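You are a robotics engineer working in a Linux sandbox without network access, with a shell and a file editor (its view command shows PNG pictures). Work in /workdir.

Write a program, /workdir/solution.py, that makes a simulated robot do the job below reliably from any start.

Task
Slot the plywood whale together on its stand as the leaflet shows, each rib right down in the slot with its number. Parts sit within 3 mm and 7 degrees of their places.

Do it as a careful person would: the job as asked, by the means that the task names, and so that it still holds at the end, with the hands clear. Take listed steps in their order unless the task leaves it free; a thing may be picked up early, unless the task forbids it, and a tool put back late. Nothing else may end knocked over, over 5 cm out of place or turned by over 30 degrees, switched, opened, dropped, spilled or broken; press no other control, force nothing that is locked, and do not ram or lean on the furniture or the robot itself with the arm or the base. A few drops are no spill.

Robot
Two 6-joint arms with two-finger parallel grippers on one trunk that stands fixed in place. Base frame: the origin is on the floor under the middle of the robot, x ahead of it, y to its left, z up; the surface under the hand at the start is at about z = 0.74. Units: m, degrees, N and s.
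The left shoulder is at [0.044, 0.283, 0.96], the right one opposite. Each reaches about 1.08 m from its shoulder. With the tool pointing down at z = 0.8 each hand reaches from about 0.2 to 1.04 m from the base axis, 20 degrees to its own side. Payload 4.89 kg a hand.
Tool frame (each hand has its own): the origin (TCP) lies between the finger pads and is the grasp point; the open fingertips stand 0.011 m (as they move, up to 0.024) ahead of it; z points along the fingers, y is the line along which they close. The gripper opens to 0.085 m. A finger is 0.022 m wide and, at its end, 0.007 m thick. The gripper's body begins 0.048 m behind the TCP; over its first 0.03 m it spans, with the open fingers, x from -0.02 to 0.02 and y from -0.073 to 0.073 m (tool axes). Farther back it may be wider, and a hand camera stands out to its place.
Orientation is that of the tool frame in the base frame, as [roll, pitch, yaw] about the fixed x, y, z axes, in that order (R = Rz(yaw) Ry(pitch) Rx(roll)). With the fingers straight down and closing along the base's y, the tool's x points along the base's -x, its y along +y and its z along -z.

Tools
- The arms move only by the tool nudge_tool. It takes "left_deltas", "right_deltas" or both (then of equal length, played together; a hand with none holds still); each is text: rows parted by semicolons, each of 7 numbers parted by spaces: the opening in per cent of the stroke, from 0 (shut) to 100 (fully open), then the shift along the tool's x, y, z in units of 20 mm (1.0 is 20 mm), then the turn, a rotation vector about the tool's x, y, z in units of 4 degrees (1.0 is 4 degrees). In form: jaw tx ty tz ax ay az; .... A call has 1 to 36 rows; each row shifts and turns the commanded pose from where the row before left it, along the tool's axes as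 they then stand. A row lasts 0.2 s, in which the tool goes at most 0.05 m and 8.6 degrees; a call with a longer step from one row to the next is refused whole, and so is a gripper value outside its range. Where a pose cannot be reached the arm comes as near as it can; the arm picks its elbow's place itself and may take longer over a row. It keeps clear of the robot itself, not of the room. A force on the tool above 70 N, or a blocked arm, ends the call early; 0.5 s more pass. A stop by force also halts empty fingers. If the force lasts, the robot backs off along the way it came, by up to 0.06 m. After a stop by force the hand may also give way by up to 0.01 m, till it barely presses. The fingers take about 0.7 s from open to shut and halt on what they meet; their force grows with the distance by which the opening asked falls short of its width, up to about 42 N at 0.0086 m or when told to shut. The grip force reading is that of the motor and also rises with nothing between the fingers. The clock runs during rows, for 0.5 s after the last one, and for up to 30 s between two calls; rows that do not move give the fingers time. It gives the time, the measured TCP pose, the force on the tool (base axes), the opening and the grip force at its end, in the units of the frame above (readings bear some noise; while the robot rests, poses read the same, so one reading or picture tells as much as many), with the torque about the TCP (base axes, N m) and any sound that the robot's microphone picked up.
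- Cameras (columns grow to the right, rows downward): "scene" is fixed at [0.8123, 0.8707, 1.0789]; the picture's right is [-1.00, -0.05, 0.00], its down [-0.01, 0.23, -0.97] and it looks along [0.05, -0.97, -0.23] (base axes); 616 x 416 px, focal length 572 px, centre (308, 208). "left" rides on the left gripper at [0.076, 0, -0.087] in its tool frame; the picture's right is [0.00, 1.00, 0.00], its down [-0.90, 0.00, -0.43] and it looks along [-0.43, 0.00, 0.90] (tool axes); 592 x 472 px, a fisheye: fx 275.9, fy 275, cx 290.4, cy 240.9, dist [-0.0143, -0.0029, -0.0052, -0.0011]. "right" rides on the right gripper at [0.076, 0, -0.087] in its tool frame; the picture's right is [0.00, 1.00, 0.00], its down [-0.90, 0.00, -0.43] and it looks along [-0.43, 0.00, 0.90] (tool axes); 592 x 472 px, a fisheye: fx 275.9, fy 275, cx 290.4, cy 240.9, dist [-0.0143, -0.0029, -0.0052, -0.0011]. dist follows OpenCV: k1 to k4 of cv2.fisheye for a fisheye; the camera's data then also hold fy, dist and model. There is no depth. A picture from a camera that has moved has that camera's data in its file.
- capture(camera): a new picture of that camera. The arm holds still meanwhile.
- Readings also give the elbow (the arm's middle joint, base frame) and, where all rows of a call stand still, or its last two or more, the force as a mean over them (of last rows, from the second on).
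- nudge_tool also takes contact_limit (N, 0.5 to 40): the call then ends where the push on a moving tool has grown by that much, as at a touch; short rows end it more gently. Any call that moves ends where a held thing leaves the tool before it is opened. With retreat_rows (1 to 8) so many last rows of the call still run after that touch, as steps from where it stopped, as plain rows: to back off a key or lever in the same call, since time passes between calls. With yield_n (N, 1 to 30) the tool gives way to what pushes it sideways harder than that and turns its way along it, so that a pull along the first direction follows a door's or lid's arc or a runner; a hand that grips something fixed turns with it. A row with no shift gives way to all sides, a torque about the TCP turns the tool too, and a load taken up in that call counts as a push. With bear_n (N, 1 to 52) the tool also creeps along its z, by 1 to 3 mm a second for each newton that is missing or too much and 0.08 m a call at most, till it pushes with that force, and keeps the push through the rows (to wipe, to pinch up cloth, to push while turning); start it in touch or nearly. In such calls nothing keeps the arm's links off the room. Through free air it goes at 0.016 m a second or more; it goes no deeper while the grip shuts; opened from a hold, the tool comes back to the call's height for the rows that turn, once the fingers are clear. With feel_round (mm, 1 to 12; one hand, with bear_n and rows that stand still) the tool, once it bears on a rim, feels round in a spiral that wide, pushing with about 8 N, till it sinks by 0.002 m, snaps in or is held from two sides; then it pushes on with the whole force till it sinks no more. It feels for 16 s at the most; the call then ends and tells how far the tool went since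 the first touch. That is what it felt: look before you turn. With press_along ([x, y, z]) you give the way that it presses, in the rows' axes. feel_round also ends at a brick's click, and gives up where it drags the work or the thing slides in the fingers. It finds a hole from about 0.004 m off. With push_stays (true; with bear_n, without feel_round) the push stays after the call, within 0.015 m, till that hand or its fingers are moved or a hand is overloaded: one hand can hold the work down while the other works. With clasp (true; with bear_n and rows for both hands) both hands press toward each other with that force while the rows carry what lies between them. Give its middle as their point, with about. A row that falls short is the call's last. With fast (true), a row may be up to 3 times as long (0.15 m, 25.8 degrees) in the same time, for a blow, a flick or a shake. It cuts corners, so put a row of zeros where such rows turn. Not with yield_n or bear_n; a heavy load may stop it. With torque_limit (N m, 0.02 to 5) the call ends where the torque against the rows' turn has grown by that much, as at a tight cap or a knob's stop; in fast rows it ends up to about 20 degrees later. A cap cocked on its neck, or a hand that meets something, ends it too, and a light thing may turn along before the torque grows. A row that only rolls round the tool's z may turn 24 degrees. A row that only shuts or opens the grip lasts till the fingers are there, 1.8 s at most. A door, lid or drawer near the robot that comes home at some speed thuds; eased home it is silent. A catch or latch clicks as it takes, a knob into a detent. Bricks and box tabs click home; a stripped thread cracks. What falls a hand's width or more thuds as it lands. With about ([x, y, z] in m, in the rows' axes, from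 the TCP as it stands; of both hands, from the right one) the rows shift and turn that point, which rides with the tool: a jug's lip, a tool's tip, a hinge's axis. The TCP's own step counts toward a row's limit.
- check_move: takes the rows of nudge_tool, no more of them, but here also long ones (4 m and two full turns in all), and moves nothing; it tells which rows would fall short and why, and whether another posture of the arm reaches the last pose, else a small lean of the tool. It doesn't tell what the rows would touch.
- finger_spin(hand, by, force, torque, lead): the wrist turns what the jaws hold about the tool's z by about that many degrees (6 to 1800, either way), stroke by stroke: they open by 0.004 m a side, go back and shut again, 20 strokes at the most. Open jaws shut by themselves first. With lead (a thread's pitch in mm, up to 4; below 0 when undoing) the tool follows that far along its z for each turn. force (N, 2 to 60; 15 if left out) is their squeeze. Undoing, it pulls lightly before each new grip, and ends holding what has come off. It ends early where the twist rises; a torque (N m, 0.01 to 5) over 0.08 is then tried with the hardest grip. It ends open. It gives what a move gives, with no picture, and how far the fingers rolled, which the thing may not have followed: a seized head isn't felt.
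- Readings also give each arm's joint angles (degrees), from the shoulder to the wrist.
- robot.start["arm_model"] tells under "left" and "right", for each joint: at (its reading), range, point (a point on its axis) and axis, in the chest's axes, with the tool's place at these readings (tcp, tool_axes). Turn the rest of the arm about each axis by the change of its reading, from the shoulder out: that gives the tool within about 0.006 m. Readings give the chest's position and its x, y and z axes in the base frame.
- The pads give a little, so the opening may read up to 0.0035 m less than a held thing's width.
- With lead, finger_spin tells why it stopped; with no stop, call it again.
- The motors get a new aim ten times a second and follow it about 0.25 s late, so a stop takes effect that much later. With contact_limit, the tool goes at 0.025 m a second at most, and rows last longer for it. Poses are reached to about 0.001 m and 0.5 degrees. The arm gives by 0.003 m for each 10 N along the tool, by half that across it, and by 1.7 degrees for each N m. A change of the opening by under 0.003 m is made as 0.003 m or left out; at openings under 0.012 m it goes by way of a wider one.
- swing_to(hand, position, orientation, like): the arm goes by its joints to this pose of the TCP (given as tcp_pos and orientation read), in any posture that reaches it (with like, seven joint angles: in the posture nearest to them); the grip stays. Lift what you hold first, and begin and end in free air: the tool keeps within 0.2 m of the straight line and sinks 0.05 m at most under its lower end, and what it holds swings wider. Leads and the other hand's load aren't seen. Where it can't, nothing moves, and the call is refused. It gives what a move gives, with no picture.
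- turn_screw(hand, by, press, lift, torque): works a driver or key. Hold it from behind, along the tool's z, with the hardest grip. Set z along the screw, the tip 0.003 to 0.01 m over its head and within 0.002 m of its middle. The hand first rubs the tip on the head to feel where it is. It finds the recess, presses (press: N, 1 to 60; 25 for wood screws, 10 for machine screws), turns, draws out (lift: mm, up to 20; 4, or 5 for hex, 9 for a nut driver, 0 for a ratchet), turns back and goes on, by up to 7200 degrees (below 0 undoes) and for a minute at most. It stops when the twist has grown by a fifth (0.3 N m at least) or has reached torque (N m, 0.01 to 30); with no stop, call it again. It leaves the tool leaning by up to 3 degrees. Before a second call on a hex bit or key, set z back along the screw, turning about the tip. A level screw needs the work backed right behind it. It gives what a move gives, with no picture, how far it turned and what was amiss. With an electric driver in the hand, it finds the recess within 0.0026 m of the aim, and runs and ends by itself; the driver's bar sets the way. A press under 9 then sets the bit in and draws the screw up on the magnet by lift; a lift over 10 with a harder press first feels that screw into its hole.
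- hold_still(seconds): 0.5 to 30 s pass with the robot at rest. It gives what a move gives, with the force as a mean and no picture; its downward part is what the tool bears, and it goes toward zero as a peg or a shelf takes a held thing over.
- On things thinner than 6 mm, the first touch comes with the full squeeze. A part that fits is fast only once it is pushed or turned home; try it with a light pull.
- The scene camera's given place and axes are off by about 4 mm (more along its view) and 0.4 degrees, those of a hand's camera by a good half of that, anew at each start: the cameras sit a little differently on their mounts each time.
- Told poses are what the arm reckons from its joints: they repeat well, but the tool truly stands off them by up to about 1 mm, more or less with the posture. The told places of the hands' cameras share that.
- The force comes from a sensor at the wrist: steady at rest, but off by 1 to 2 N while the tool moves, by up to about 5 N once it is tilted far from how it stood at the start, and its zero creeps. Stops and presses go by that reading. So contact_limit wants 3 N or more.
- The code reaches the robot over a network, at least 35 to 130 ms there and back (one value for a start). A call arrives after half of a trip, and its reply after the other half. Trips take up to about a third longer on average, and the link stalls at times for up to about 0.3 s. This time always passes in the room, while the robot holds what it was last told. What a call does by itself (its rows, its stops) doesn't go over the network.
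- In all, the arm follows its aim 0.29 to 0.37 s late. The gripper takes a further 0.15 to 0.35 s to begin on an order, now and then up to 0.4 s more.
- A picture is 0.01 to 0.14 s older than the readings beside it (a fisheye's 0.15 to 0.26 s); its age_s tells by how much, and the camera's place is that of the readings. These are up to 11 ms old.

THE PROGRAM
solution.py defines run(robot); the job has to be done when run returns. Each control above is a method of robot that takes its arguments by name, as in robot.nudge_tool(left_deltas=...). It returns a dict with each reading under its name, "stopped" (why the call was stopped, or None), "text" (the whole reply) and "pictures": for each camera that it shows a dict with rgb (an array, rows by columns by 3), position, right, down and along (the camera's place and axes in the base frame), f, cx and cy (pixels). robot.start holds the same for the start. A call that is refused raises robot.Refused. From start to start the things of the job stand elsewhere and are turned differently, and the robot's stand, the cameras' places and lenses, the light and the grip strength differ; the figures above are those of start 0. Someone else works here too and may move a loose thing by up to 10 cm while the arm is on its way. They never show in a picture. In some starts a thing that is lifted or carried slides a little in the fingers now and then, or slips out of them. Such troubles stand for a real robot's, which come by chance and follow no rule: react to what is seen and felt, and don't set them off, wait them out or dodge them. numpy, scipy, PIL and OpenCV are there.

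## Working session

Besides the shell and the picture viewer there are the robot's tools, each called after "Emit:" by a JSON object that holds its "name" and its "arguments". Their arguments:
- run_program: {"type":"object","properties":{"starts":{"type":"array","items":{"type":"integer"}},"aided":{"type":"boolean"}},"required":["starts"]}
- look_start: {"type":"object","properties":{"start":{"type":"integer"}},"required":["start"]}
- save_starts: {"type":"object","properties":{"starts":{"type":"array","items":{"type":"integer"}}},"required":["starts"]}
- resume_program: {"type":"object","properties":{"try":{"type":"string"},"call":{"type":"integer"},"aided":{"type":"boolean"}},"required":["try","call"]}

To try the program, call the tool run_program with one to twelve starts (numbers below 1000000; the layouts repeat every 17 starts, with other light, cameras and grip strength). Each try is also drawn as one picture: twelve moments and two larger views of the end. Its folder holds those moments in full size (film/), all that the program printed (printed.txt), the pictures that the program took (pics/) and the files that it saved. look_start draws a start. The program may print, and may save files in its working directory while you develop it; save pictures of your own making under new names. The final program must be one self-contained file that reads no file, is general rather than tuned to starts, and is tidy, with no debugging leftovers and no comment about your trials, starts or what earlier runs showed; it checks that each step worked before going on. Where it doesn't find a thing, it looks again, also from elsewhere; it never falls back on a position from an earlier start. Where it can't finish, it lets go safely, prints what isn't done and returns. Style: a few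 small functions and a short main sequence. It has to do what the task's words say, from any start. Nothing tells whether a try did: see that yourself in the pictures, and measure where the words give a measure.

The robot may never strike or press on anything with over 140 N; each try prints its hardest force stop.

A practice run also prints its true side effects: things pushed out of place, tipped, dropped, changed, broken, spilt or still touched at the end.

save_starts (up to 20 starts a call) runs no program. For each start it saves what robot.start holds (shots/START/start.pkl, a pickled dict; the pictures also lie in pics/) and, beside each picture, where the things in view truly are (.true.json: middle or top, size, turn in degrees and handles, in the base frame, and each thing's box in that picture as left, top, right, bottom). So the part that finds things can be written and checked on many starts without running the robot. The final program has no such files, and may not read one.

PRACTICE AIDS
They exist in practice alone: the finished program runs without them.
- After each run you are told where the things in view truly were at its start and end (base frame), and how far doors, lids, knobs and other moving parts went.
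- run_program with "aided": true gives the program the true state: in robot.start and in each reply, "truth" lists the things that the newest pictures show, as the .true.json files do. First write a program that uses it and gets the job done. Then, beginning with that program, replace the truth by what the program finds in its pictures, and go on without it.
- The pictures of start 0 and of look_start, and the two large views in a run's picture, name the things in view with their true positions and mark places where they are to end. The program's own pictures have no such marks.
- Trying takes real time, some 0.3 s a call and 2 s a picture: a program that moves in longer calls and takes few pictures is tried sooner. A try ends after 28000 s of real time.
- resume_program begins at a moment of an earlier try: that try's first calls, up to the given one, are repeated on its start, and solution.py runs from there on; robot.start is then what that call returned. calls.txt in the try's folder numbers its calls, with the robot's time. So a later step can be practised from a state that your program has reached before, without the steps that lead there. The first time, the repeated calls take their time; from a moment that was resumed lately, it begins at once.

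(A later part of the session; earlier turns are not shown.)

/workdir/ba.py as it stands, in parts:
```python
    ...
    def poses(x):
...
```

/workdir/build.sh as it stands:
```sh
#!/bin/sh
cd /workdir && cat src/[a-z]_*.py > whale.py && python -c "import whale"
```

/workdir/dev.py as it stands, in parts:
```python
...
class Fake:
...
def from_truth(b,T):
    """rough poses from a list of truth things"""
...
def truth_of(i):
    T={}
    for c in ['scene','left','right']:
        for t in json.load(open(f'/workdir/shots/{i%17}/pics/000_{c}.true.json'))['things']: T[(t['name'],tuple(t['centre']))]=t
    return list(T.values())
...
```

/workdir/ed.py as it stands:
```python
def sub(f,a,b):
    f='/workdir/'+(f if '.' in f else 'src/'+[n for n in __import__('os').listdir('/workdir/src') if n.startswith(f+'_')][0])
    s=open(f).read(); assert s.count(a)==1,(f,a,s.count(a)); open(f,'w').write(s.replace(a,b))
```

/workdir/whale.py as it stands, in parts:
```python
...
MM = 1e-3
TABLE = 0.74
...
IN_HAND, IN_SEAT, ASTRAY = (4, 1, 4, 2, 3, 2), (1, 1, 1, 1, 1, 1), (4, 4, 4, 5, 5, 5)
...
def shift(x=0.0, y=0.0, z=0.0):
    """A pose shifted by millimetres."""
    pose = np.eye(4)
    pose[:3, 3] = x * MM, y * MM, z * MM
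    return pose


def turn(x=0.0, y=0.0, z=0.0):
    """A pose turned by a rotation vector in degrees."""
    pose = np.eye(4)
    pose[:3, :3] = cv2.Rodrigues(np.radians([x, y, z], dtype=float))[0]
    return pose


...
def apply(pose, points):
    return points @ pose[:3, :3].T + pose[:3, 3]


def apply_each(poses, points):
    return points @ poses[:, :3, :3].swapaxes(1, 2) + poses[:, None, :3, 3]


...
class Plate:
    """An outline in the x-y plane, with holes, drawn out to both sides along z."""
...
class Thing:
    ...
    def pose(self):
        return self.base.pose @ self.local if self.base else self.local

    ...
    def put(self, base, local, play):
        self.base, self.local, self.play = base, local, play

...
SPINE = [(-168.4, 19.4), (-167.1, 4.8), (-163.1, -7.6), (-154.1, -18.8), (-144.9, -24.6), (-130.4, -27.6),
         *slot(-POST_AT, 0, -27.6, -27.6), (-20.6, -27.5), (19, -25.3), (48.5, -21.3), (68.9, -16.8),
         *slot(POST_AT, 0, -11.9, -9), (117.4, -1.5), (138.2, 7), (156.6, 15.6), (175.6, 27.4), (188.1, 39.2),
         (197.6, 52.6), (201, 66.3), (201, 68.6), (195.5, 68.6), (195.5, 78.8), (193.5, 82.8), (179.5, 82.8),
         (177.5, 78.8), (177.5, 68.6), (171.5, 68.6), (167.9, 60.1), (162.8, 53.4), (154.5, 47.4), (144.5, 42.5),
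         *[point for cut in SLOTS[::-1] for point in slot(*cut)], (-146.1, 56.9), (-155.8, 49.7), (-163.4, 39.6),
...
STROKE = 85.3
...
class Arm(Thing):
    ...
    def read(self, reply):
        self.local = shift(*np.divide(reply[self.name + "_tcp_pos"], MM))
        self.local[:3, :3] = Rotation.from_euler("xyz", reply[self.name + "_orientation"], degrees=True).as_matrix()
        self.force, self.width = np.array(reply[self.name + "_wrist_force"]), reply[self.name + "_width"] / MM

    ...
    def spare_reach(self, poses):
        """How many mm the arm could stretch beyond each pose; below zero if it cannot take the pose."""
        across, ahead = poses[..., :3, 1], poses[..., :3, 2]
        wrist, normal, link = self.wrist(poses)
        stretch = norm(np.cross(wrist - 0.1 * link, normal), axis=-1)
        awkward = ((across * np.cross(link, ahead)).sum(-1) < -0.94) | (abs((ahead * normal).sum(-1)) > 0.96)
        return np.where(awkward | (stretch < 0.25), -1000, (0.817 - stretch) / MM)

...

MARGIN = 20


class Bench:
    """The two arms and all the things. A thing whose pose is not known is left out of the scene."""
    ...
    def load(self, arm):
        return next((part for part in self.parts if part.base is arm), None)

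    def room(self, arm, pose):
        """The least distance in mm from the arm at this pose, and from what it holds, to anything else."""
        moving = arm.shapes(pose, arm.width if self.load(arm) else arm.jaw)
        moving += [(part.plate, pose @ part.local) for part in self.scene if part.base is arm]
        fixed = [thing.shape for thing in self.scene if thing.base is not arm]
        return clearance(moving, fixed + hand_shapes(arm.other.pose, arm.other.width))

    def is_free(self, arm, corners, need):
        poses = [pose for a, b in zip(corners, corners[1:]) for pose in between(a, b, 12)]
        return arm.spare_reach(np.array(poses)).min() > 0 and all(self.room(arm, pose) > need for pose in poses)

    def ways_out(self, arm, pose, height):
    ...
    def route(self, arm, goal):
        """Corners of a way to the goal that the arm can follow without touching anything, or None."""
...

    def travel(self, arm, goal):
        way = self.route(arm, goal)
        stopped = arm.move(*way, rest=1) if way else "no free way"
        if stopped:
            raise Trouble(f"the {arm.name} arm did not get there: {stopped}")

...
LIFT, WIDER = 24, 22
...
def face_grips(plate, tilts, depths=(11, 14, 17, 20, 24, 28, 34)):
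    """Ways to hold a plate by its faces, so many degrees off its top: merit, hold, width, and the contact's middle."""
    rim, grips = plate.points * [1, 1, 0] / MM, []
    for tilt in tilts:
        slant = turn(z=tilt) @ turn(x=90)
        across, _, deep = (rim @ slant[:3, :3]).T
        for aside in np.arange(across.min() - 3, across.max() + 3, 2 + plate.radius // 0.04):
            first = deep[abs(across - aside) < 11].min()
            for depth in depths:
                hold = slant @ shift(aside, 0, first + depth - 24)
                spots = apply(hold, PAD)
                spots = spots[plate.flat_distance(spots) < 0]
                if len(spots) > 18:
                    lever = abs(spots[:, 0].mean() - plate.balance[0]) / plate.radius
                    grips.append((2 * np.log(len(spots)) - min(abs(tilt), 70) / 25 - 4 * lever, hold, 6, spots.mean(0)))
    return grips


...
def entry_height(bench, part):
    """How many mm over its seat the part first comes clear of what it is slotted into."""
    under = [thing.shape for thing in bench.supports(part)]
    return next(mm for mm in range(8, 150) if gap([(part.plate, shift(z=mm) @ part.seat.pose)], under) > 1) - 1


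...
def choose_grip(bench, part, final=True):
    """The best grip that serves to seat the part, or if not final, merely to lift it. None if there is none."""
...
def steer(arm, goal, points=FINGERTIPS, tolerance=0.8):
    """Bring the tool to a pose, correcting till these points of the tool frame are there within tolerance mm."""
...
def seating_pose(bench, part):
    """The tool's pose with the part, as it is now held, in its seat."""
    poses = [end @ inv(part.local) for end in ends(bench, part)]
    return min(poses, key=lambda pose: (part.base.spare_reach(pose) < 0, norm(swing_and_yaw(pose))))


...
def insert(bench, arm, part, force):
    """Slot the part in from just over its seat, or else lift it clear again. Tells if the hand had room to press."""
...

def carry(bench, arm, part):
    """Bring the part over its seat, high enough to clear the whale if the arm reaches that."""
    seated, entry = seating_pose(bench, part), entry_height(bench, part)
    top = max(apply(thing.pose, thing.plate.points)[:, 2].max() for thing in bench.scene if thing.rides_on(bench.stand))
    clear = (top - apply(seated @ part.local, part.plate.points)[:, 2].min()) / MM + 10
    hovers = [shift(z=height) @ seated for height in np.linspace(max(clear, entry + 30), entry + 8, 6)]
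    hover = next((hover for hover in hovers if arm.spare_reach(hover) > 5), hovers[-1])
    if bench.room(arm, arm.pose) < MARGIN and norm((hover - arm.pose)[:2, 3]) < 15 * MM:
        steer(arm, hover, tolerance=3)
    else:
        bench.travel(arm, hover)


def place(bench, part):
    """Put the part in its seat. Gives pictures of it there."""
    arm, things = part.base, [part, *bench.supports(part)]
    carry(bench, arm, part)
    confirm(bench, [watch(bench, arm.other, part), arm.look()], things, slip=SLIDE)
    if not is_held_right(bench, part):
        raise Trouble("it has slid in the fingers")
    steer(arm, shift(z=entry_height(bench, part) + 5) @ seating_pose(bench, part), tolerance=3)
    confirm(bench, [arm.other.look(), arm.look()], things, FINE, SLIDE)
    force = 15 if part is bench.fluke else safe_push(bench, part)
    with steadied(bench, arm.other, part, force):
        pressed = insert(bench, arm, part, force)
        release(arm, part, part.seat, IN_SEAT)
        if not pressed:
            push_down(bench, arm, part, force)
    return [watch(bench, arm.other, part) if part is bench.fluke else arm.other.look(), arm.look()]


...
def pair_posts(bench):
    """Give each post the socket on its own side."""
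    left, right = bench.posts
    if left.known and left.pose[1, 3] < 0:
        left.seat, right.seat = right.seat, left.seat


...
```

View /workdir/v/a.png

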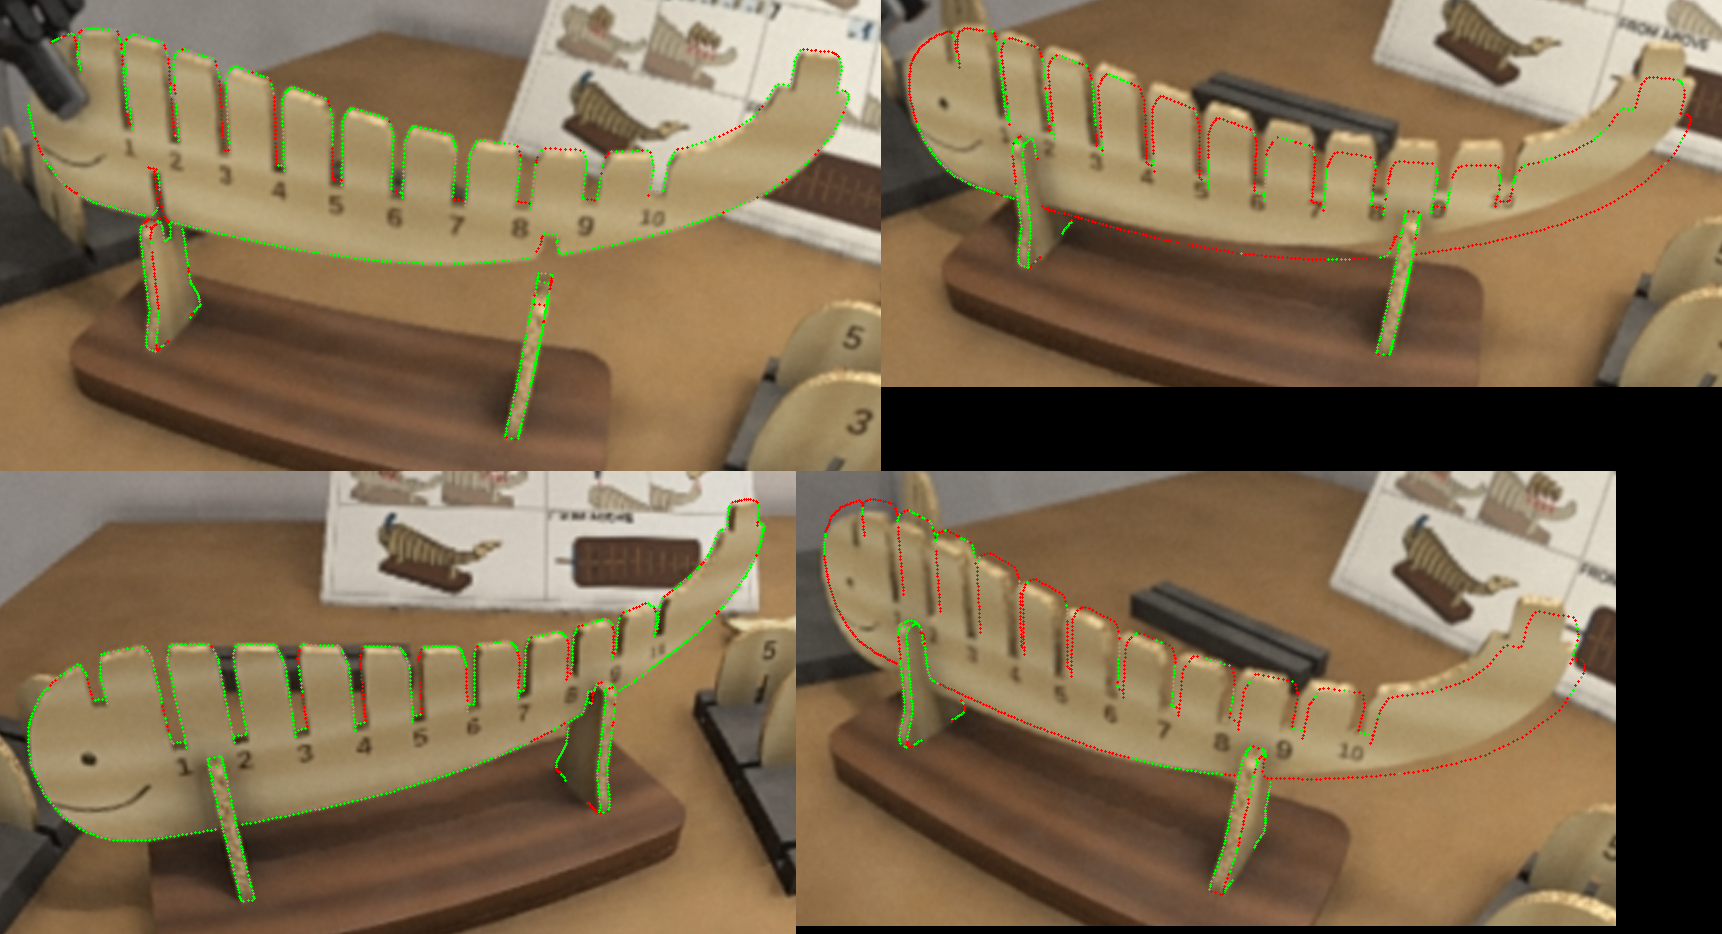

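```bash
cd /workdir; for d in runs/048*; do echo == $d; grep -E "DROP|ASTRAY.*True|GAVE" $d/dev.txt | cut -c1-120; tail -1 $d/printed.txt; done; grep -h "^  grip" -A0 runs/04[57]*/dev.txt | awk '{print}' | grep -E "at \[ *-?(1[0-9][0-9]|[5-9][0-9])\. " | cut -c1-100 | head -30
```

```text
== runs/048_start140
  DROP post 1 row 8 of 26 [734. 169. 877.]
  ASTRAY post 1 [0.69 0.1  0.74] 6 True [695.5  95.5 743.2] yaw 42.56 zrow [ 0.5  0.1 89.4] match 0.77 vs truth [-0.  1.
  DROP rib 1 row 9 of 27 [854. 212. 959.]
  ASTRAY rib 1 [ 0.8  -0.08  0.76] 6 True [789.1 -99.  763.5] yaw -93.80 zrow [ 5.4 22.  67.3] match 0.83 vs truth [ 0. 
  ASTRAY rib 1 [ 0.79 -0.11  0.76] 6 True [771.2 -92.4 759. ] yaw -87.55 zrow [ 5.4 15.8 73.3] match 0.80 vs truth [0. 1
  ASTRAY rib 1 [ 0.77 -0.11  0.74] 6 True [755.2 -92.  743.4] yaw -86.23 zrow [-0.1  0.1 89.9] match 0.86 vs truth [ 0. 
  ASTRAY rib 1 [ 0.77 -0.09  0.74] 6 True [ 771.2 -109.   743.4] yaw -77.41 zrow [ 0.   0.  89.9] match 0.88 vs truth [0
  ASTRAY rib 1 [ 0.78 -0.1   0.74] 6 True [ 789.5 -123.4  743.3] yaw -69.24 zrow [-0. -0. 90.] match 0.86 vs truth [0. 1
  ASTRAY rib 1 [ 0.8  -0.11  0.74] 6 True [ 809.2 -133.8  743.5] yaw -60.08 zrow [ 0.   0.1 89.9] match 0.84 vs truth [0
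  GAVE UP #566 TROUBLE the rib 1 could not be fitted
  DROP rib 5 row 9 of 21 [ 832. -355.  950.]
  ASTRAY rib 5 [ 0.81 -0.48  0.77] 6 True [ 808.9 -498.   763.5] yaw 165.98 zrow [ -0.7  -0.1 -89.3] match 0.80 vs truth
  DROP spout row 8 of 25 [764.  76. 950.]
  ASTRAY spout [ 0.8  -0.07  0.74] 6 True [819.  -83.4 749.5] yaw -131.02 zrow [  3.2  -7.3 -82. ] match 0.85 vs truth [
not seated ['rib 1']
== runs/048_start141
  DROP spine row 5 of 11 [929.  47. 911.]
  ASTRAY spine [0.94 0.07 0.77] 5 True [947.8  65.4 763.3] yaw -87.03 zrow [-0.   0.5 89.5] match 0.84 vs truth [0. 1. 1
  DROP rib 2 row 10 of 24 [ 786. -272.  959.]
  ASTRAY rib 2 [0.73 0.01 0.8 ] 6 True [737.1  -8.5 785.1] yaw -79.81 zrow [ 0.2 89.7 -0.3] match 0.83 vs truth [0. 0. 0
  DROP rib 9 row 10 of 21 [ 692. -291.  937.]
  ASTRAY rib 9 [0.78 0.08 0.77] 6 True [776.   86.  759.8] yaw 49.98 zrow [89.4  0.5 -0.4] match 0.85 vs truth [ 0.  1. 
  DROP fluke row 12 of 23 [ 868. -282.  940.]
  ASTRAY fluke [ 0.85 -0.3   0.74] 6 True [ 865.6 -277.9  743.1] yaw -141.89 zrow [-0.1  0.2 89.7] match 0.85 vs truth [
  ASTRAY fluke [ 0.71 -0.37  0.74] 6 True [ 682.4 -344.8  763.1] yaw -105.65 zrow [ 0.   0.3 89.7] match 0.88 vs truth [
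not seated []
== runs/048_start142
  DROP post 2 row 2 of 14 [ 700. -330.  837.]
  ASTRAY post 2 [ 0.68 -0.37  0.78] 6 True [ 690.  -349.6  765.2] yaw -116.69 zrow [-55.1  34.9  -0. ] match 0.82 vs tru
  DROP rib 3 row 2 of 20 [ 771. -355.  842.]
  ASTRAY rib 3 [ 0.74 -0.44  0.81] 6 True [ 736.9 -424.4  787. ] yaw -150.07 zrow [89.4 -0.5  0.3] match 0.90 vs truth [
  ASTRAY rib 7 [ 0.65 -0.6   0.78] 6 True [ 644.3 -605.9  766.2] yaw 65.59 zrow [87.3 -2.7 -0.1] match 0.74 vs truth [0.
  DROP rib 10 row 7 of 22 [683. 161. 935.]
  ASTRAY rib 10 [ 0.66 -0.02  0.74] 6 True [658.  -21.6 743.2] yaw 97.23 zrow [ -0.9   0.7 -88.9] match 0.88 vs truth [0
  GAVE UP #511 TROUBLE the rib 10 could not be fitted
  DROP spout row 3 of 20 [673. 120. 861.]
  ASTRAY spout [0.68 0.09 0.76] 6 True [673.4 103.3 761.4] yaw -88.06 zrow [-77.1  12.9  -0.3] match 0.84 vs truth [ 1. 
not seated ['rib 10']
== runs/048_start143
  DROP spine row 12 of 15 [772. -19. 916.]
  ASTRAY spine [0.73 0.1  0.82] 6 True [767.6  -5.  789.8] yaw -71.43 zrow [-3.4 86.6  0.1] match 0.83 vs truth [-1. -0.
  DROP rib 1 row 6 of 19 [876. 337. 962.]
  GAVE UP #478 TROUBLE the rib 1 could not be fitted
  DROP rib 4 row 9 of 19 [788. 168. 954.]
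  ASTRAY rib 4 [0.81 0.03 0.76] 6 True [808.9  12.8 758.2] yaw 128.51 zrow [  7.  -20.6 -68.2] match 0.75 vs truth [-0. 
  DROP fluke row 12 of 17 [ 864. -259.  940.]
  ASTRAY fluke [ 0.97 -0.26  0.74] 6 True [ 986.4 -247.   742.2] yaw -133.78 zrow [ -0.  -0. -90.] match 0.85 vs truth [
  ASTRAY fluke [ 0.97 -0.25  0.74] 6 True [ 976.4 -240.8  742.2] yaw -121.53 zrow [  0.   -0.1 -89.9] match 0.80 vs trut
  ASTRAY fluke [ 0.94 -0.27  0.74] 6 True [ 964.3 -235.   742.6] yaw -107.89 zrow [ -0.1  -0.1 -89.9] match 0.81 vs trut
not seated ['rib 1']
== runs/048_start144
  DROP post 1 row 5 of 24 [698. 368. 876.]
  GAVE UP #346 TROUBLE the post 1 could not be fitted
not seated ['post 1', 'rib 2', 'rib 6', 'fluke']
== runs/048_start145
post 2: it has slipped out of the fingers
== runs/048_start146
  DROP post 2 row 11 of 15 [ 791. -181.  889.]
  ASTRAY post 2 [ 0.79 -0.27  0.74] 6 True [ 779.7 -254.3  743. ] yaw -164.79 zrow [-0.2  0.  89.8] match 0.84 vs truth 
  DROP rib 1 row 10 of 19 [802. 186. 961.]
  GAVE UP #460 TROUBLE the rib 1 could not be fitted
  DROP rib 2 row 7 of 27 [ 792. -470.  960.]
  ASTRAY rib 2 [ 1.02 -0.03  0.81] 4 True [1038.4  -13.4  784. ] yaw 134.68 zrow [89.7  0.1  0.3] match 0.89 vs truth [0
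  DROP rib 8 row 6 of 24 [747. 270. 943.]
  GAVE UP #1018 TROUBLE the rib 8 could not be fitted
not seated ['rib 1', 'rib 8']
== runs/048_start147
  DROP rib 4 row 2 of 20 [785. 255. 839.]
  ASTRAY rib 4 [0.76 0.4  0.82] 6 True [763.1 391.9 796.7] yaw -75.56 zrow [-32.5 -53.8  14.2] match 0.91 vs truth [ 0. 
  ASTRAY rib 4 [0.74 0.39 0.76] 6 True [732.  373.6 763.7] yaw -71.53 zrow [ 0.7  0.9 88.9] match 0.71 vs truth [ 0. -0.
  ASTRAY rib 4 [0.8  0.32 0.76] 6 True [786.6 311.4 763.7] yaw -73.82 zrow [ 0.9  0.8 88.8] match 0.73 vs truth [-0. -1.
  GAVE UP #1154 TROUBLE the rib 4 could not be fitted
  DROP rib 5 row 12 of 20 [766. -92. 954.]
  GAVE UP #1539 TROUBLE the rib 5 could not be fitted
  DROP spout row 6 of 24 [664. 245. 923.]
  ASTRAY spout [0.62 0.24 0.74] 6 True [650.3 244.9 743. ] yaw 96.66 zrow [-0.1 -0.4 89.6] match 0.92 vs truth [ 0. -0. 
  GAVE UP #2044 TROUBLE the fluke could not be fitted
not seated ['rib 4', 'rib 5', 'fluke']
  grip  left swing [-27. -13.  86.] at [-148.   44.   -0.] lean 15 spare 6 width 6 closing 120
  grip  left swing [-36.  -7. 102.] at [-148.   43.   -0.] lean 0 spare 25 width 6 closing 130
  grip  left swing [-37.  -4.  96.] at [-63.  54.  -0.] lean 0 spare 29 width 6 closing 130
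```

```bash
cd /workdir; for d in runs/04[257]* runs/050*; do echo -n "${d:5} "; sed -n '/^spine #/,/^rib 1 #/p' $d/dev.txt | grep -E "^  grip|press" | head -2 | cut -c1-95 | tr '\n' ' '; echo; done; python - <<'EOF'
import sys; sys.path.insert(0,'/workdir')
from whale import *
print(Plate(SPINE).balance*1e3)
EOF
```

```text
042_start110   grip  left swing [  1. -15.  83.] at [-15.  38.  -0.] lean 15 spare 14 width 6 closing 90     press #109 0.4:-0 0.0:2 -0.1:7 0.4:-1 side 2 
042_start111 
042_start112   grip  left swing [-36.  -7. 100.] at [-36.  50.  -0.] lean 0 spare 31 width 6 closing 130     press #106 0.9:-1 -0.1:2 -0.1:8 0.1:0 side 2 
042_start113   grip  left swing [-7. -6. 89.] at [-12.  39.  -0.] lean 6 spare 30 width 6 closing 100     press #110 1.2:1 0.6:5 0.5:10 0.6:1 side 6 
045_start114   grip  right swing [ 23. -15.  89.] at [15. 31. -0.] lean 15 spare 29 width 6 closing 70     press #103 1.4:1 0.3:3 0.2:7 0.5:2 side 2 
045_start115   grip  right swing [ 23. -14.  92.] at [15. 31. -0.] lean 15 spare 15 width 6 closing 70     press #107 1.7:1 0.4:4 0.3:8 0.4:1 side 3 
045_start116 
045_start117   grip  left swing [-27. -13.  86.] at [-148.   44.   -0.] lean 15 spare 6 width 6 closing 120     press #113 2.1:-0 -0.3:0 -0.7:5 -0.9:9 -0.4:1 side 2 
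045_start118   grip  left swing [  1. -15.  83.] at [-15.  38.  -0.] lean 15 spare 20 width 6 closing 90     press #109 1.5:-0 0.1:3 -0.0:8 0.1:2 side 2 
045_start119   grip  left swing [-16. -15.  89.] at [-39.  46.  -0.] lean 15 spare 22 width 6 closing 110     press #110 0.8:0 -0.2:3 -0.3:8 -0.2:1 side 2 
045_start120   grip  right swing [33. -0. 89.] at [-8. 39. -0.] lean 0 spare 27 width 6 closing 60     press #110 0.8:-2 0.4:1 0.1:6 0.1:12 0.2:-1 side 3 
045_start121   grip  left swing [-36.  -7. 102.] at [-148.   43.   -0.] lean 0 spare 25 width 6 closing 130     press #114 0.7:-3 -0.7:-0 -1.0:4 -0.5:-1 side 3 
045_start123   grip  right swing [ 13. -15.  91.] at [-10.  36.  -0.] lean 15 spare 15 width 6 closing 80     press #110 0.9:0 -0.1:4 -0.2:9 -0.1:2 side 1 
045_start130   grip  left swing [-7. -6. 89.] at [-12.  39.  -0.] lean 6 spare 30 width 6 closing 100     press #109 1.8:-0 0.1:2 0.1:7 0.3:2 side 2 
047_start124   grip  left swing [ -6. -12.  91.] at [-12.  39.  -0.] lean 12 spare 27 width 6 closing 100     press #117 1.4:-0 0.2:2 -0.0:8 0.1:1 side 3 
047_start125   grip  left swing [-37.  -4.  96.] at [-63.  54.  -0.] lean 0 spare 29 width 6 closing 130     press #285 0.7:-0 -0.7:2 -0.7:7 -0.6:1 side 1 
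047_start126   grip  left swing [  3. -12.  87.] at [-15.  38.  -0.] lean 12 spare 28 width 6 closing 90     press #121 1.3:-0 0.3:3 0.2:6 0.8:-0 side 1 
047_start127   grip  left swing [ -9. -14.  82.] at [-12.  39.  -0.] lean 15 spare 21 width 6 closing 100     press #119 1.3:-1 -0.4:3 -0.4:6 -0.3:1 side 1 
047_start128   grip  left swing [-16. -12.  90.] at [-39.  46.  -0.] lean 12 spare 22 width 6 closing 110     press #299 1.0:-1 0.5:2 0.5:8 0.6:0 side 3 
047_start129   grip  left swing [-36.  -7. 101.] at [-36.  50.  -0.] lean 0 spare 30 width 6 closing 130     press #117 1.1:-1 -0.9:0 -1.1:5 -1.0:0 side 1 
047_start131   grip  right swing [ 23. -15.  89.] at [15. 31. -0.] lean 15 spare 29 width 6 closing 70     press #147 1.3:0 1.0:3 0.8:7 1.1:0 side 1 
047_start133   grip  left swing [ 2. -9. 86.] at [-15.  38.  -0.] lean 9 spare 26 width 6 closing 90     press #119 0.5:0 0.1:4 0.0:8 0.1:1 side 3 
050_start121   grip  left swing [-36.  -7. 102.] at [-147.   43.   -0.] lean 0 spare 25 width 6 closing 130     press #116 1.0:-3 -1.0:-2 -1.6:2 -1.1:-1 side 3 
050_start128   grip  left swing [-37.  -2.  93.] at [-147.   43.   -0.] lean 0 spare 27 width 6 closing 130     press #118 5.3:6 4.5:11 4.0:14 1.9:15 -0.6:16 -2.8:15 -2.3:5 side 8 
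050_start130   grip  left swing [ 3. -9. 89.] at [-15.  38.  -0.] lean 9 spare 32 width 6 closing 90     press #160 0.8:-0 -0.3:2 -0.4:8 -0.3:0 side 1 
050_start131   grip  right swing [ 13. -15.  88.] at [43. 26. -0.] lean 15 spare 29 width 6 closing 80     press #115 0.6:-1 0.1:3 0.1:7 0.1:0 side 1 
050_start204 
050_start205   grip  right swing [13. -9. 90.] at [-10.  36.  -0.] lean 9 spare 28 width 6 closing 80     press #122 1.1:-0 0.6:3 0.4:7 0.6:1 side 3 
050_start208   grip  right swing [ 13. -15.  90.] at [-10.  36.  -0.] lean 15 spare 14 width 6 closing 80     press #192 0.7:0 0.1:5 0.1:8 0.1:2 side 1 
[-13.73605012  15.28059246   0.        ]
```

```bash
cd /workdir; cat > /tmp/e.py <<'EOF'
import sys; sys.path.insert(0,'/workdir')
from ed import sub
sub('f','''lever = abs(spots[:, 0].mean() - plate.balance[0]) / plate.radius
                    grips''','''lever = abs(spots[:, 0].mean() - plate.balance[0]) / min(plate.radius, 60 * MM)
                    grips''')
sub('d','''        return arm.spare_reach(np.array(poses)).min() > 0 and all(self.room(arm, pose) > need for pose in poses)
''','''        reached = arm.spare_reach(np.array(poses)).min() > 0
        return reached and all(self.room(arm, pose) > need for first in (4, 1, 3, 0, 2) for pose in poses[first::5])
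''')
sub('d','''    def travel(self, arm, goal):
        way = self.route(arm, goal)
''','''    def low_route(self, arm, goal):
        """The same for a laden hand, on which a part that fell would be least likely to bounce off the table.

        The way leads low along the bench to a spot beside the goal, with room under the part for it to slide.
        """
        start, part = arm.aim, self.load(arm)
        edge = min(apply(thing.pose, thing.plate.points)[:, 0].min() for thing in self.scene) - 0.03
        besides = [goal] + [shift(*turn(z=angle)[:2, 0] * mm) @ goal for angle in range(0, 360, 30) for mm in (80, 130)]
        tops = [shift(z=mm) @ start for mm in (0, 25, 45, 70, 100, 130, 160)]
        tops = [top for top in tops if self.room(arm, SLID @ top) > MARGIN]
        ways = [[top, *low, beside, goal] for top, beside in itertools.product(tops, besides)
                for low in ([], [shift(z=(top - beside)[2, 3] / MM) @ beside])]

        def risk(way):
            spots = apply_each(np.array([start, *way]) @ part.local, part.plate.centre[None])[:, 0]
            x, _, z = np.linspace(spots[:-1], spots[1:], 8).T
            return (((z - TABLE) / np.maximum(x - edge, 0.02)) ** 2).mean(1) @ norm(np.diff(spots, axis=0), axis=1)

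        for way in sorted(ways, key=risk):
            legs = [[SLID @ a, SLID @ b] for a, b in zip(way, way[1:])]
            if (arm.spare_reach(np.array(way)).min() > 5 and all(self.is_free(arm, leg, MARGIN) for leg in legs[::-1])
                    and self.is_free(arm, [start, way[0]], min(self.room(arm, start) - 2, MARGIN))):
                return way
        return None

    def travel(self, arm, goal):
        way = self.load(arm) and self.low_route(arm, goal) or self.route(arm, goal)
''')
sub('d','MARGIN = 20\n','MARGIN, SLID = 20, shift(z=-13)\n')
s=open('/workdir/src/g_job.py').read()
a=s.index('def carry');b=s.index('def place(')
s=s[:a]+'''def carry(bench, arm, part):
    """Bring the part over its seat, with room under it if the arm reaches that high."""
    seated, entry = seating_pose(bench, part), entry_height(bench, part)
    hovers = [shift(z=entry + mm) @ seated for mm in (35, 28, 21, 14, 8)]
    hover = next((hover for hover in hovers if arm.spare_reach(hover) > 5), hovers[-1])
    if bench.room(arm, arm.pose) < MARGIN and norm((hover - arm.pose)[:2, 3]) < 15 * MM:
        steer(arm, hover, tolerance=3)
    else:
        bench.travel(arm, hover)


'''+s[b:]
open('/workdir/src/g_job.py','w').write(s)
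EOF
python /tmp/e.py && ./build.sh && awk 'length>120' whale.py; cat > t23.py <<'EOF'
"""the carrying routes of a layout"""
from dev import *
for i in map(int,sys.argv[1:]):
    b=Bench(Fake());from_truth(b,truth_of(i));pair_posts(b);print('layout',i)
    for p in b.parts:
        for a in b.arms: a.local=a.aim=a.berth;a.width=a.jaw=STROKE
        gr=choose_grip(b,p)
        if gr:
            arm=gr.arm;arm.local=arm.aim=shift(z=LIFT)@p.pose@gr.take;arm.width=gr.width;p.put(arm,inv(gr.hold),IN_HAND)
            way=[];arm.move=lambda *w,**k:way.extend(w);low=[];lr=b.low_route
            b.low_route=lambda a,g:low.append(lr(a,g)) or low[-1]
            t=time.time();carry(b,arm,p);t=time.time()-t;del arm.move,b.low_route
            at=lambda T:'%d,%d,%d'%(*apply(T@p.local,p.plate.centre)[:2]*1e3,apply(T@p.local,p.plate.points)[:,2].min()*1e3-740)
            w=[at(x) for x in [arm.aim,*way]];w=[x for k,x in enumerate(w) if x not in w[:k]]
            print('  %-7s %s %.1fs %s'%(p.name,arm.name[0],t,'low' if low and low[0] else 'OLD'),' > '.join(w),'grip x %.0f'%(gr.hold[0,3]*1e3) if p is b.spine else '',flush=True)
        p.base,p.local=p.seat,np.eye(4)
EOF
(timeout 570 python t23.py 0 9 > o1.txt 2>&1 & timeout 570 python t23.py 2 11 > o2.txt 2>&1; wait); cat o1.txt o2.txt
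```

```text
layout 0
  post 1  l 2.8s low 735,323,30 > 735,323,130 > 864,97,130 > 864,97,59 > 824,27,59 
  post 2  r 0.9s low 675,-323,30 > 675,-323,55 > 731,-153,55 > 731,-153,59 > 811,-153,59 
  spine   l 0.6s OLD 973,1,30 > 918,25,125 > 816,-79,123 grip x -11
  rib 1   l 1.5s OLD 877,269,30 > 877,269,174 > 825,40,174 
  rib 2   r 1.5s OLD 842,-369,30 > 842,-369,209 > 823,14,209 > 823,14,169 
  rib 3   r 1.6s OLD 745,-294,30 > 745,-294,164 > 821,-11,164 
  rib 4   l 1.6s OLD 783,187,30 > 725,203,158 > 768,-5,158 > 819,-37,158 
  rib 5   r 0.3s OLD 814,-266,30 > 676,-289,152 > 817,-63,152 
  rib 6   l 1.8s OLD 854,163,30 > 854,163,187 > 816,-89,187 > 816,-89,147 
  rib 7   r 1.6s OLD 772,-395,30 > 712,-396,145 > 758,-138,145 > 814,-115,145 
  rib 8   l 1.4s OLD 804,290,30 > 804,290,184 > 812,-141,184 > 812,-141,144 
  rib 9   r 1.5s OLD 698,-411,30 > 698,-411,145 > 753,-185,145 > 810,-167,145 
  rib 10  l 1.2s OLD 720,252,30 > 720,252,148 > 763,-154,148 > 808,-193,148 
  spout   l 1.2s OLD 706,185,30 > 706,185,172 > 827,68,172 
  fluke   r 0.2s low 963,-313,38 > 963,-313,63 > 884,-257,200 > 804,-257,200 
layout 9
  post 1  l 3.0s low 693,377,30 > 693,377,130 > 840,157,130 > 840,157,59 > 728,92,59 
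  post 2  r 0.1s low 719,-236,30 > 719,-236,55 > 787,-160,55 > 787,-160,59 > 787,-80,59 
  spine   l 0.3s OLD 966,9,30 > 911,33,125 > 763,-9,123 grip x -12
  rib 1   l 1.6s OLD 839,332,30 > 839,332,174 > 724,103,174 
  rib 2   r 1.7s OLD 862,-335,30 > 803,-344,169 > 684,43,169 > 732,79,169 
  rib 3   r 1.7s OLD 795,-233,30 > 795,-233,164 > 692,19,164 > 741,54,164 
  rib 4   l 1.9s OLD 751,243,30 > 751,243,158 > 733,24,205 > 749,30,158 
  rib 5   r 2.1s OLD 870,-227,30 > 870,-227,192 > 758,5,192 > 758,5,152 
  rib 6   l 1.8s OLD 824,225,30 > 824,225,147 > 750,-24,194 > 766,-19,147 
  rib 7   r 1.6s OLD 787,-336,30 > 787,-336,145 > 722,-71,145 > 775,-43,145 
  rib 8   l 1.7s OLD 765,348,30 > 765,348,184 > 783,-68,184 > 783,-68,144 
  rib 9   r 1.3s OLD 713,-326,30 > 713,-326,145 > 737,-117,145 > 792,-92,145 
  rib 10  l 1.2s OLD 683,305,30 > 683,305,188 > 800,-117,188 > 800,-117,148 
  spout   l 1.7s OLD 674,238,30 > 674,238,172 > 715,130,172 
layout 2
  post 1  l 1.6s low 788,374,30 > 788,374,100 > 850,137,100 > 850,137,59 > 810,68,59 
  post 2  r 0.5s low 724,-268,30 > 724,-268,55 > 776,-150,55 > 776,-150,59 > 845,-110,59 
  spine   l 1.1s OLD 1008,-35,29 > 1008,-35,115 > 831,-37,123 grip x -147
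  rib 1   l 1.4s OLD 938,351,30 > 938,351,174 > 808,80,174 
  rib 2   r 1.4s OLD 881,-343,30 > 821,-347,169 > 813,55,169 
  rib 3   r 1.5s OLD 798,-252,30 > 798,-252,164 > 818,29,164 
  rib 4   l 1.7s OLD 863,251,30 > 863,251,158 > 806,0,205 > 823,4,158 
  rib 5   r 0.3s OLD 871,-236,30 > 734,-262,152 > 828,-21,152 
  rib 6   l 1.8s OLD 938,243,30 > 938,243,187 > 833,-47,187 > 833,-47,147 
  rib 7   r 1.4s OLD 807,-356,30 > 807,-356,145 > 783,-97,145 > 838,-72,145 
  rib 8   l 1.5s OLD 863,356,30 > 863,356,184 > 793,-64,184 > 842,-98,144 
  rib 9   r 1.2s OLD 731,-358,30 > 731,-358,145 > 791,-144,145 > 847,-123,145 
  rib 10  l 0.5s OLD 788,300,30 > 728,308,161 > 740,-65,161 > 852,-149,121 
  spout   l 1.4s OLD 788,234,30 > 788,234,172 > 802,108,172 
layout 11
  post 1  l 2.4s low 699,370,30 > 699,370,100 > 802,84,100 > 802,84,59 > 733,124,59 
  post 2  r 0.3s low 680,-203,30 > 680,-203,55 > 746,-119,55 > 746,-119,59 > 786,-50,59 
  spine   l 1.0s OLD 939,106,30 > 939,106,124 > 764,21,123 grip x -15
  rib 1   l 1.5s OLD 850,360,30 > 850,360,173 > 729,136,173 
  rib 2   r 1.5s OLD 829,-295,30 > 769,-302,169 > 737,111,169 
  rib 3   r 1.7s OLD 756,-195,30 > 756,-195,164 > 744,86,164 
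  rib 4   l 2.0s OLD 785,254,30 > 785,254,158 > 736,56,205 > 752,61,158 
  rib 5   r 0.8s OLD 831,-187,30 > 773,-202,152 > 760,36,152 
  rib 6   l 2.2s OLD 860,253,30 > 860,253,147 > 751,6,194 > 767,11,147 
  rib 7   r 1.9s OLD 754,-300,30 > 754,-300,145 > 775,-13,145 
  rib 8   l 1.6s OLD 775,358,30 > 775,358,184 > 782,-38,184 > 782,-38,144 
  rib 9   r 1.3s OLD 679,-294,30 > 679,-294,145 > 790,-62,145 
  rib 10  l 1.2s OLD 705,296,30 > 705,296,188 > 798,-87,188 > 798,-87,148 
  spout   l 1.0s OLD 711,230,30 > 654,247,172 > 721,162,172 
```

```bash
cd /workdir; python -c "
from ed import sub
sub('g','(35, 28, 21, 14, 8)','(46, 38, 30, 22, 15, 8)')" && ./build.sh; (timeout 570 python t23.py 0 9 > o1.txt 2>&1 & timeout 570 python t23.py 2 11 > o2.txt 2>&1; wait); cat o1.txt o2.txt
```

```text
layout 0
  post 1  l 2.7s low 735,323,30 > 735,323,130 > 864,97,130 > 864,97,70 > 824,27,70 
  post 2  r 1.0s low 675,-323,30 > 675,-323,55 > 731,-153,55 > 731,-153,70 > 811,-153,70 
  spine   l 0.2s low 973,1,30 > 973,1,55 > 856,-9,134 > 816,-79,134 grip x -11
  rib 1   l 0.6s low 877,269,30 > 877,269,75 > 894,80,185 > 825,40,185 
  rib 2   r 0.7s low 842,-369,30 > 842,-369,55 > 935,-50,180 > 823,14,180 
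  rib 3   r 2.6s low 745,-294,30 > 745,-294,100 > 781,-80,175 > 821,-11,175 
  rib 4   l 3.3s low 783,187,30 > 783,187,190 > 899,-37,190 > 899,-37,169 > 819,-37,169 
  rib 5   r 0.3s OLD 814,-266,30 > 676,-289,163 > 817,-63,163 
  rib 6   l 1.5s low 854,163,30 > 854,163,100 > 928,-24,158 > 816,-89,158 
  rib 7   r 1.7s low 772,-395,30 > 772,-395,100 > 926,-180,156 > 814,-115,156 
  rib 8   l 3.9s low 804,290,30 > 804,290,190 > 772,-72,190 > 772,-72,155 > 812,-141,155 
  rib 9   r 1.6s low 698,-411,30 > 698,-411,55 > 741,-207,156 > 810,-167,156 
  rib 10  l 2.8s low 720,252,30 > 720,252,100 > 743,-80,159 > 808,-193,159 
  spout   l 0.3s low 706,185,30 > 706,185,55 > 892,180,55 > 892,180,183 > 827,68,183 
  fluke   r 0.2s low 963,-313,38 > 963,-313,63 > 884,-257,211 > 804,-257,211 
layout 9
  post 1  l 2.9s low 693,377,30 > 693,377,130 > 840,157,130 > 840,157,70 > 728,92,70 
  post 2  r 0.2s low 719,-236,30 > 719,-236,55 > 787,-160,55 > 787,-160,70 > 787,-80,70 
  spine   l 0.3s OLD 966,9,30 > 911,33,136 > 763,-9,134 grip x -12
  rib 1   l 0.6s low 839,332,30 > 839,332,75 > 804,103,185 > 724,103,185 
  rib 2   r 3.3s low 862,-335,30 > 862,-335,189 > 862,79,180 > 732,79,180 
  rib 3   r 4.3s low 795,-233,30 > 795,-233,190 > 741,-25,175 > 741,54,175 
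  rib 4   l 0.9s low 751,243,30 > 751,243,55 > 862,95,169 > 749,30,169 
  rib 5   r 2.5s low 870,-227,30 > 870,-227,130 > 888,5,163 > 758,5,163 
  rib 6   l 0.5s low 824,225,30 > 824,225,75 > 835,20,158 > 766,-19,158 
  rib 7   r 2.8s low 787,-336,30 > 787,-336,75 > 735,-112,75 > 735,-112,156 > 775,-43,156 
  rib 8   l 0.6s low 765,348,30 > 765,348,55 > 848,44,155 > 783,-68,155 
  rib 9   r 1.0s low 713,-326,30 > 713,-326,55 > 752,-162,156 > 792,-92,156 
  rib 10  l 2.2s low 683,305,30 > 683,305,130 > 865,-4,159 > 800,-117,159 
  spout   l 0.4s low 674,238,30 > 674,238,55 > 827,195,55 > 827,195,183 > 715,130,183 
layout 2
  post 1  l 1.5s low 788,374,30 > 788,374,100 > 850,137,100 > 850,137,70 > 810,68,70 
  post 2  r 0.5s low 724,-268,30 > 724,-268,55 > 776,-150,55 > 776,-150,70 > 845,-110,70 
  spine   l 0.1s low 1008,-35,29 > 1008,-35,74 > 831,-37,134 grip x -147
  rib 1   l 0.8s low 938,351,30 > 938,351,75 > 877,120,185 > 808,80,185 
  rib 2   r 2.6s low 881,-343,30 > 881,-343,190 > 925,-9,190 > 925,-9,180 > 813,55,180 
  rib 3   r 2.5s low 798,-252,30 > 798,-252,130 > 818,29,175 
  rib 4   l 0.7s low 863,251,30 > 863,251,55 > 935,69,169 > 823,4,169 
  rib 5   r 0.3s OLD 871,-236,30 > 734,-262,163 > 828,-21,163 
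  rib 6   l 0.6s low 938,243,30 > 938,243,55 > 902,-7,158 > 833,-47,158 
  rib 7   r 1.3s low 807,-356,30 > 807,-356,55 > 798,-141,156 > 838,-72,156 
  rib 8   l 1.4s OLD 863,356,30 > 863,356,187 > 793,-64,187 > 842,-98,147 
  rib 9   r 0.8s low 731,-358,30 > 731,-358,55 > 778,-163,156 > 847,-123,156 
  rib 10  l 0.5s OLD 788,300,30 > 728,308,161 > 740,-65,161 > 852,-149,121 
  spout   l 0.3s low 788,234,30 > 788,234,75 > 872,148,75 > 872,148,183 > 802,108,183 
layout 11
  post 1  l 2.3s low 699,370,30 > 699,370,100 > 802,84,100 > 802,84,70 > 733,124,70 
  post 2  r 0.3s low 680,-203,30 > 680,-203,55 > 746,-119,55 > 746,-119,70 > 786,-50,70 
  spine   l 0.1s low 939,106,30 > 939,106,75 > 764,21,134 grip x -15
  rib 1   l 0.4s low 850,360,30 > 850,360,55 > 798,176,184 > 729,136,184 
  rib 2   r 5.5s low 829,-295,30 > 829,-295,190 > 672,-1,180 > 737,111,180 
  rib 3   r 2.8s low 756,-195,30 > 756,-195,160 > 814,46,160 > 814,46,175 > 744,86,175 
  rib 4   l 0.9s low 785,254,30 > 785,254,55 > 865,126,169 > 752,61,169 
  rib 5   r 3.0s OLD 831,-187,30 > 773,-202,163 > 760,36,163 
  rib 6   l 0.6s low 860,253,30 > 860,253,55 > 837,51,158 > 767,11,158 
  rib 7   r 2.4s low 754,-300,30 > 754,-300,75 > 735,-82,75 > 735,-82,156 > 775,-13,156 
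  rib 8   l 0.4s low 775,358,30 > 775,358,75 > 847,74,75 > 847,74,155 > 782,-38,155 
  rib 9   r 0.5s low 679,-294,30 > 679,-294,55 > 750,-132,156 > 790,-62,156 
  rib 10  l 2.6s low 705,296,30 > 705,296,160 > 863,24,159 > 798,-87,159 
  spout   l 13.8s OLD 711,230,30 > 654,247,183 > 721,162,183 
```

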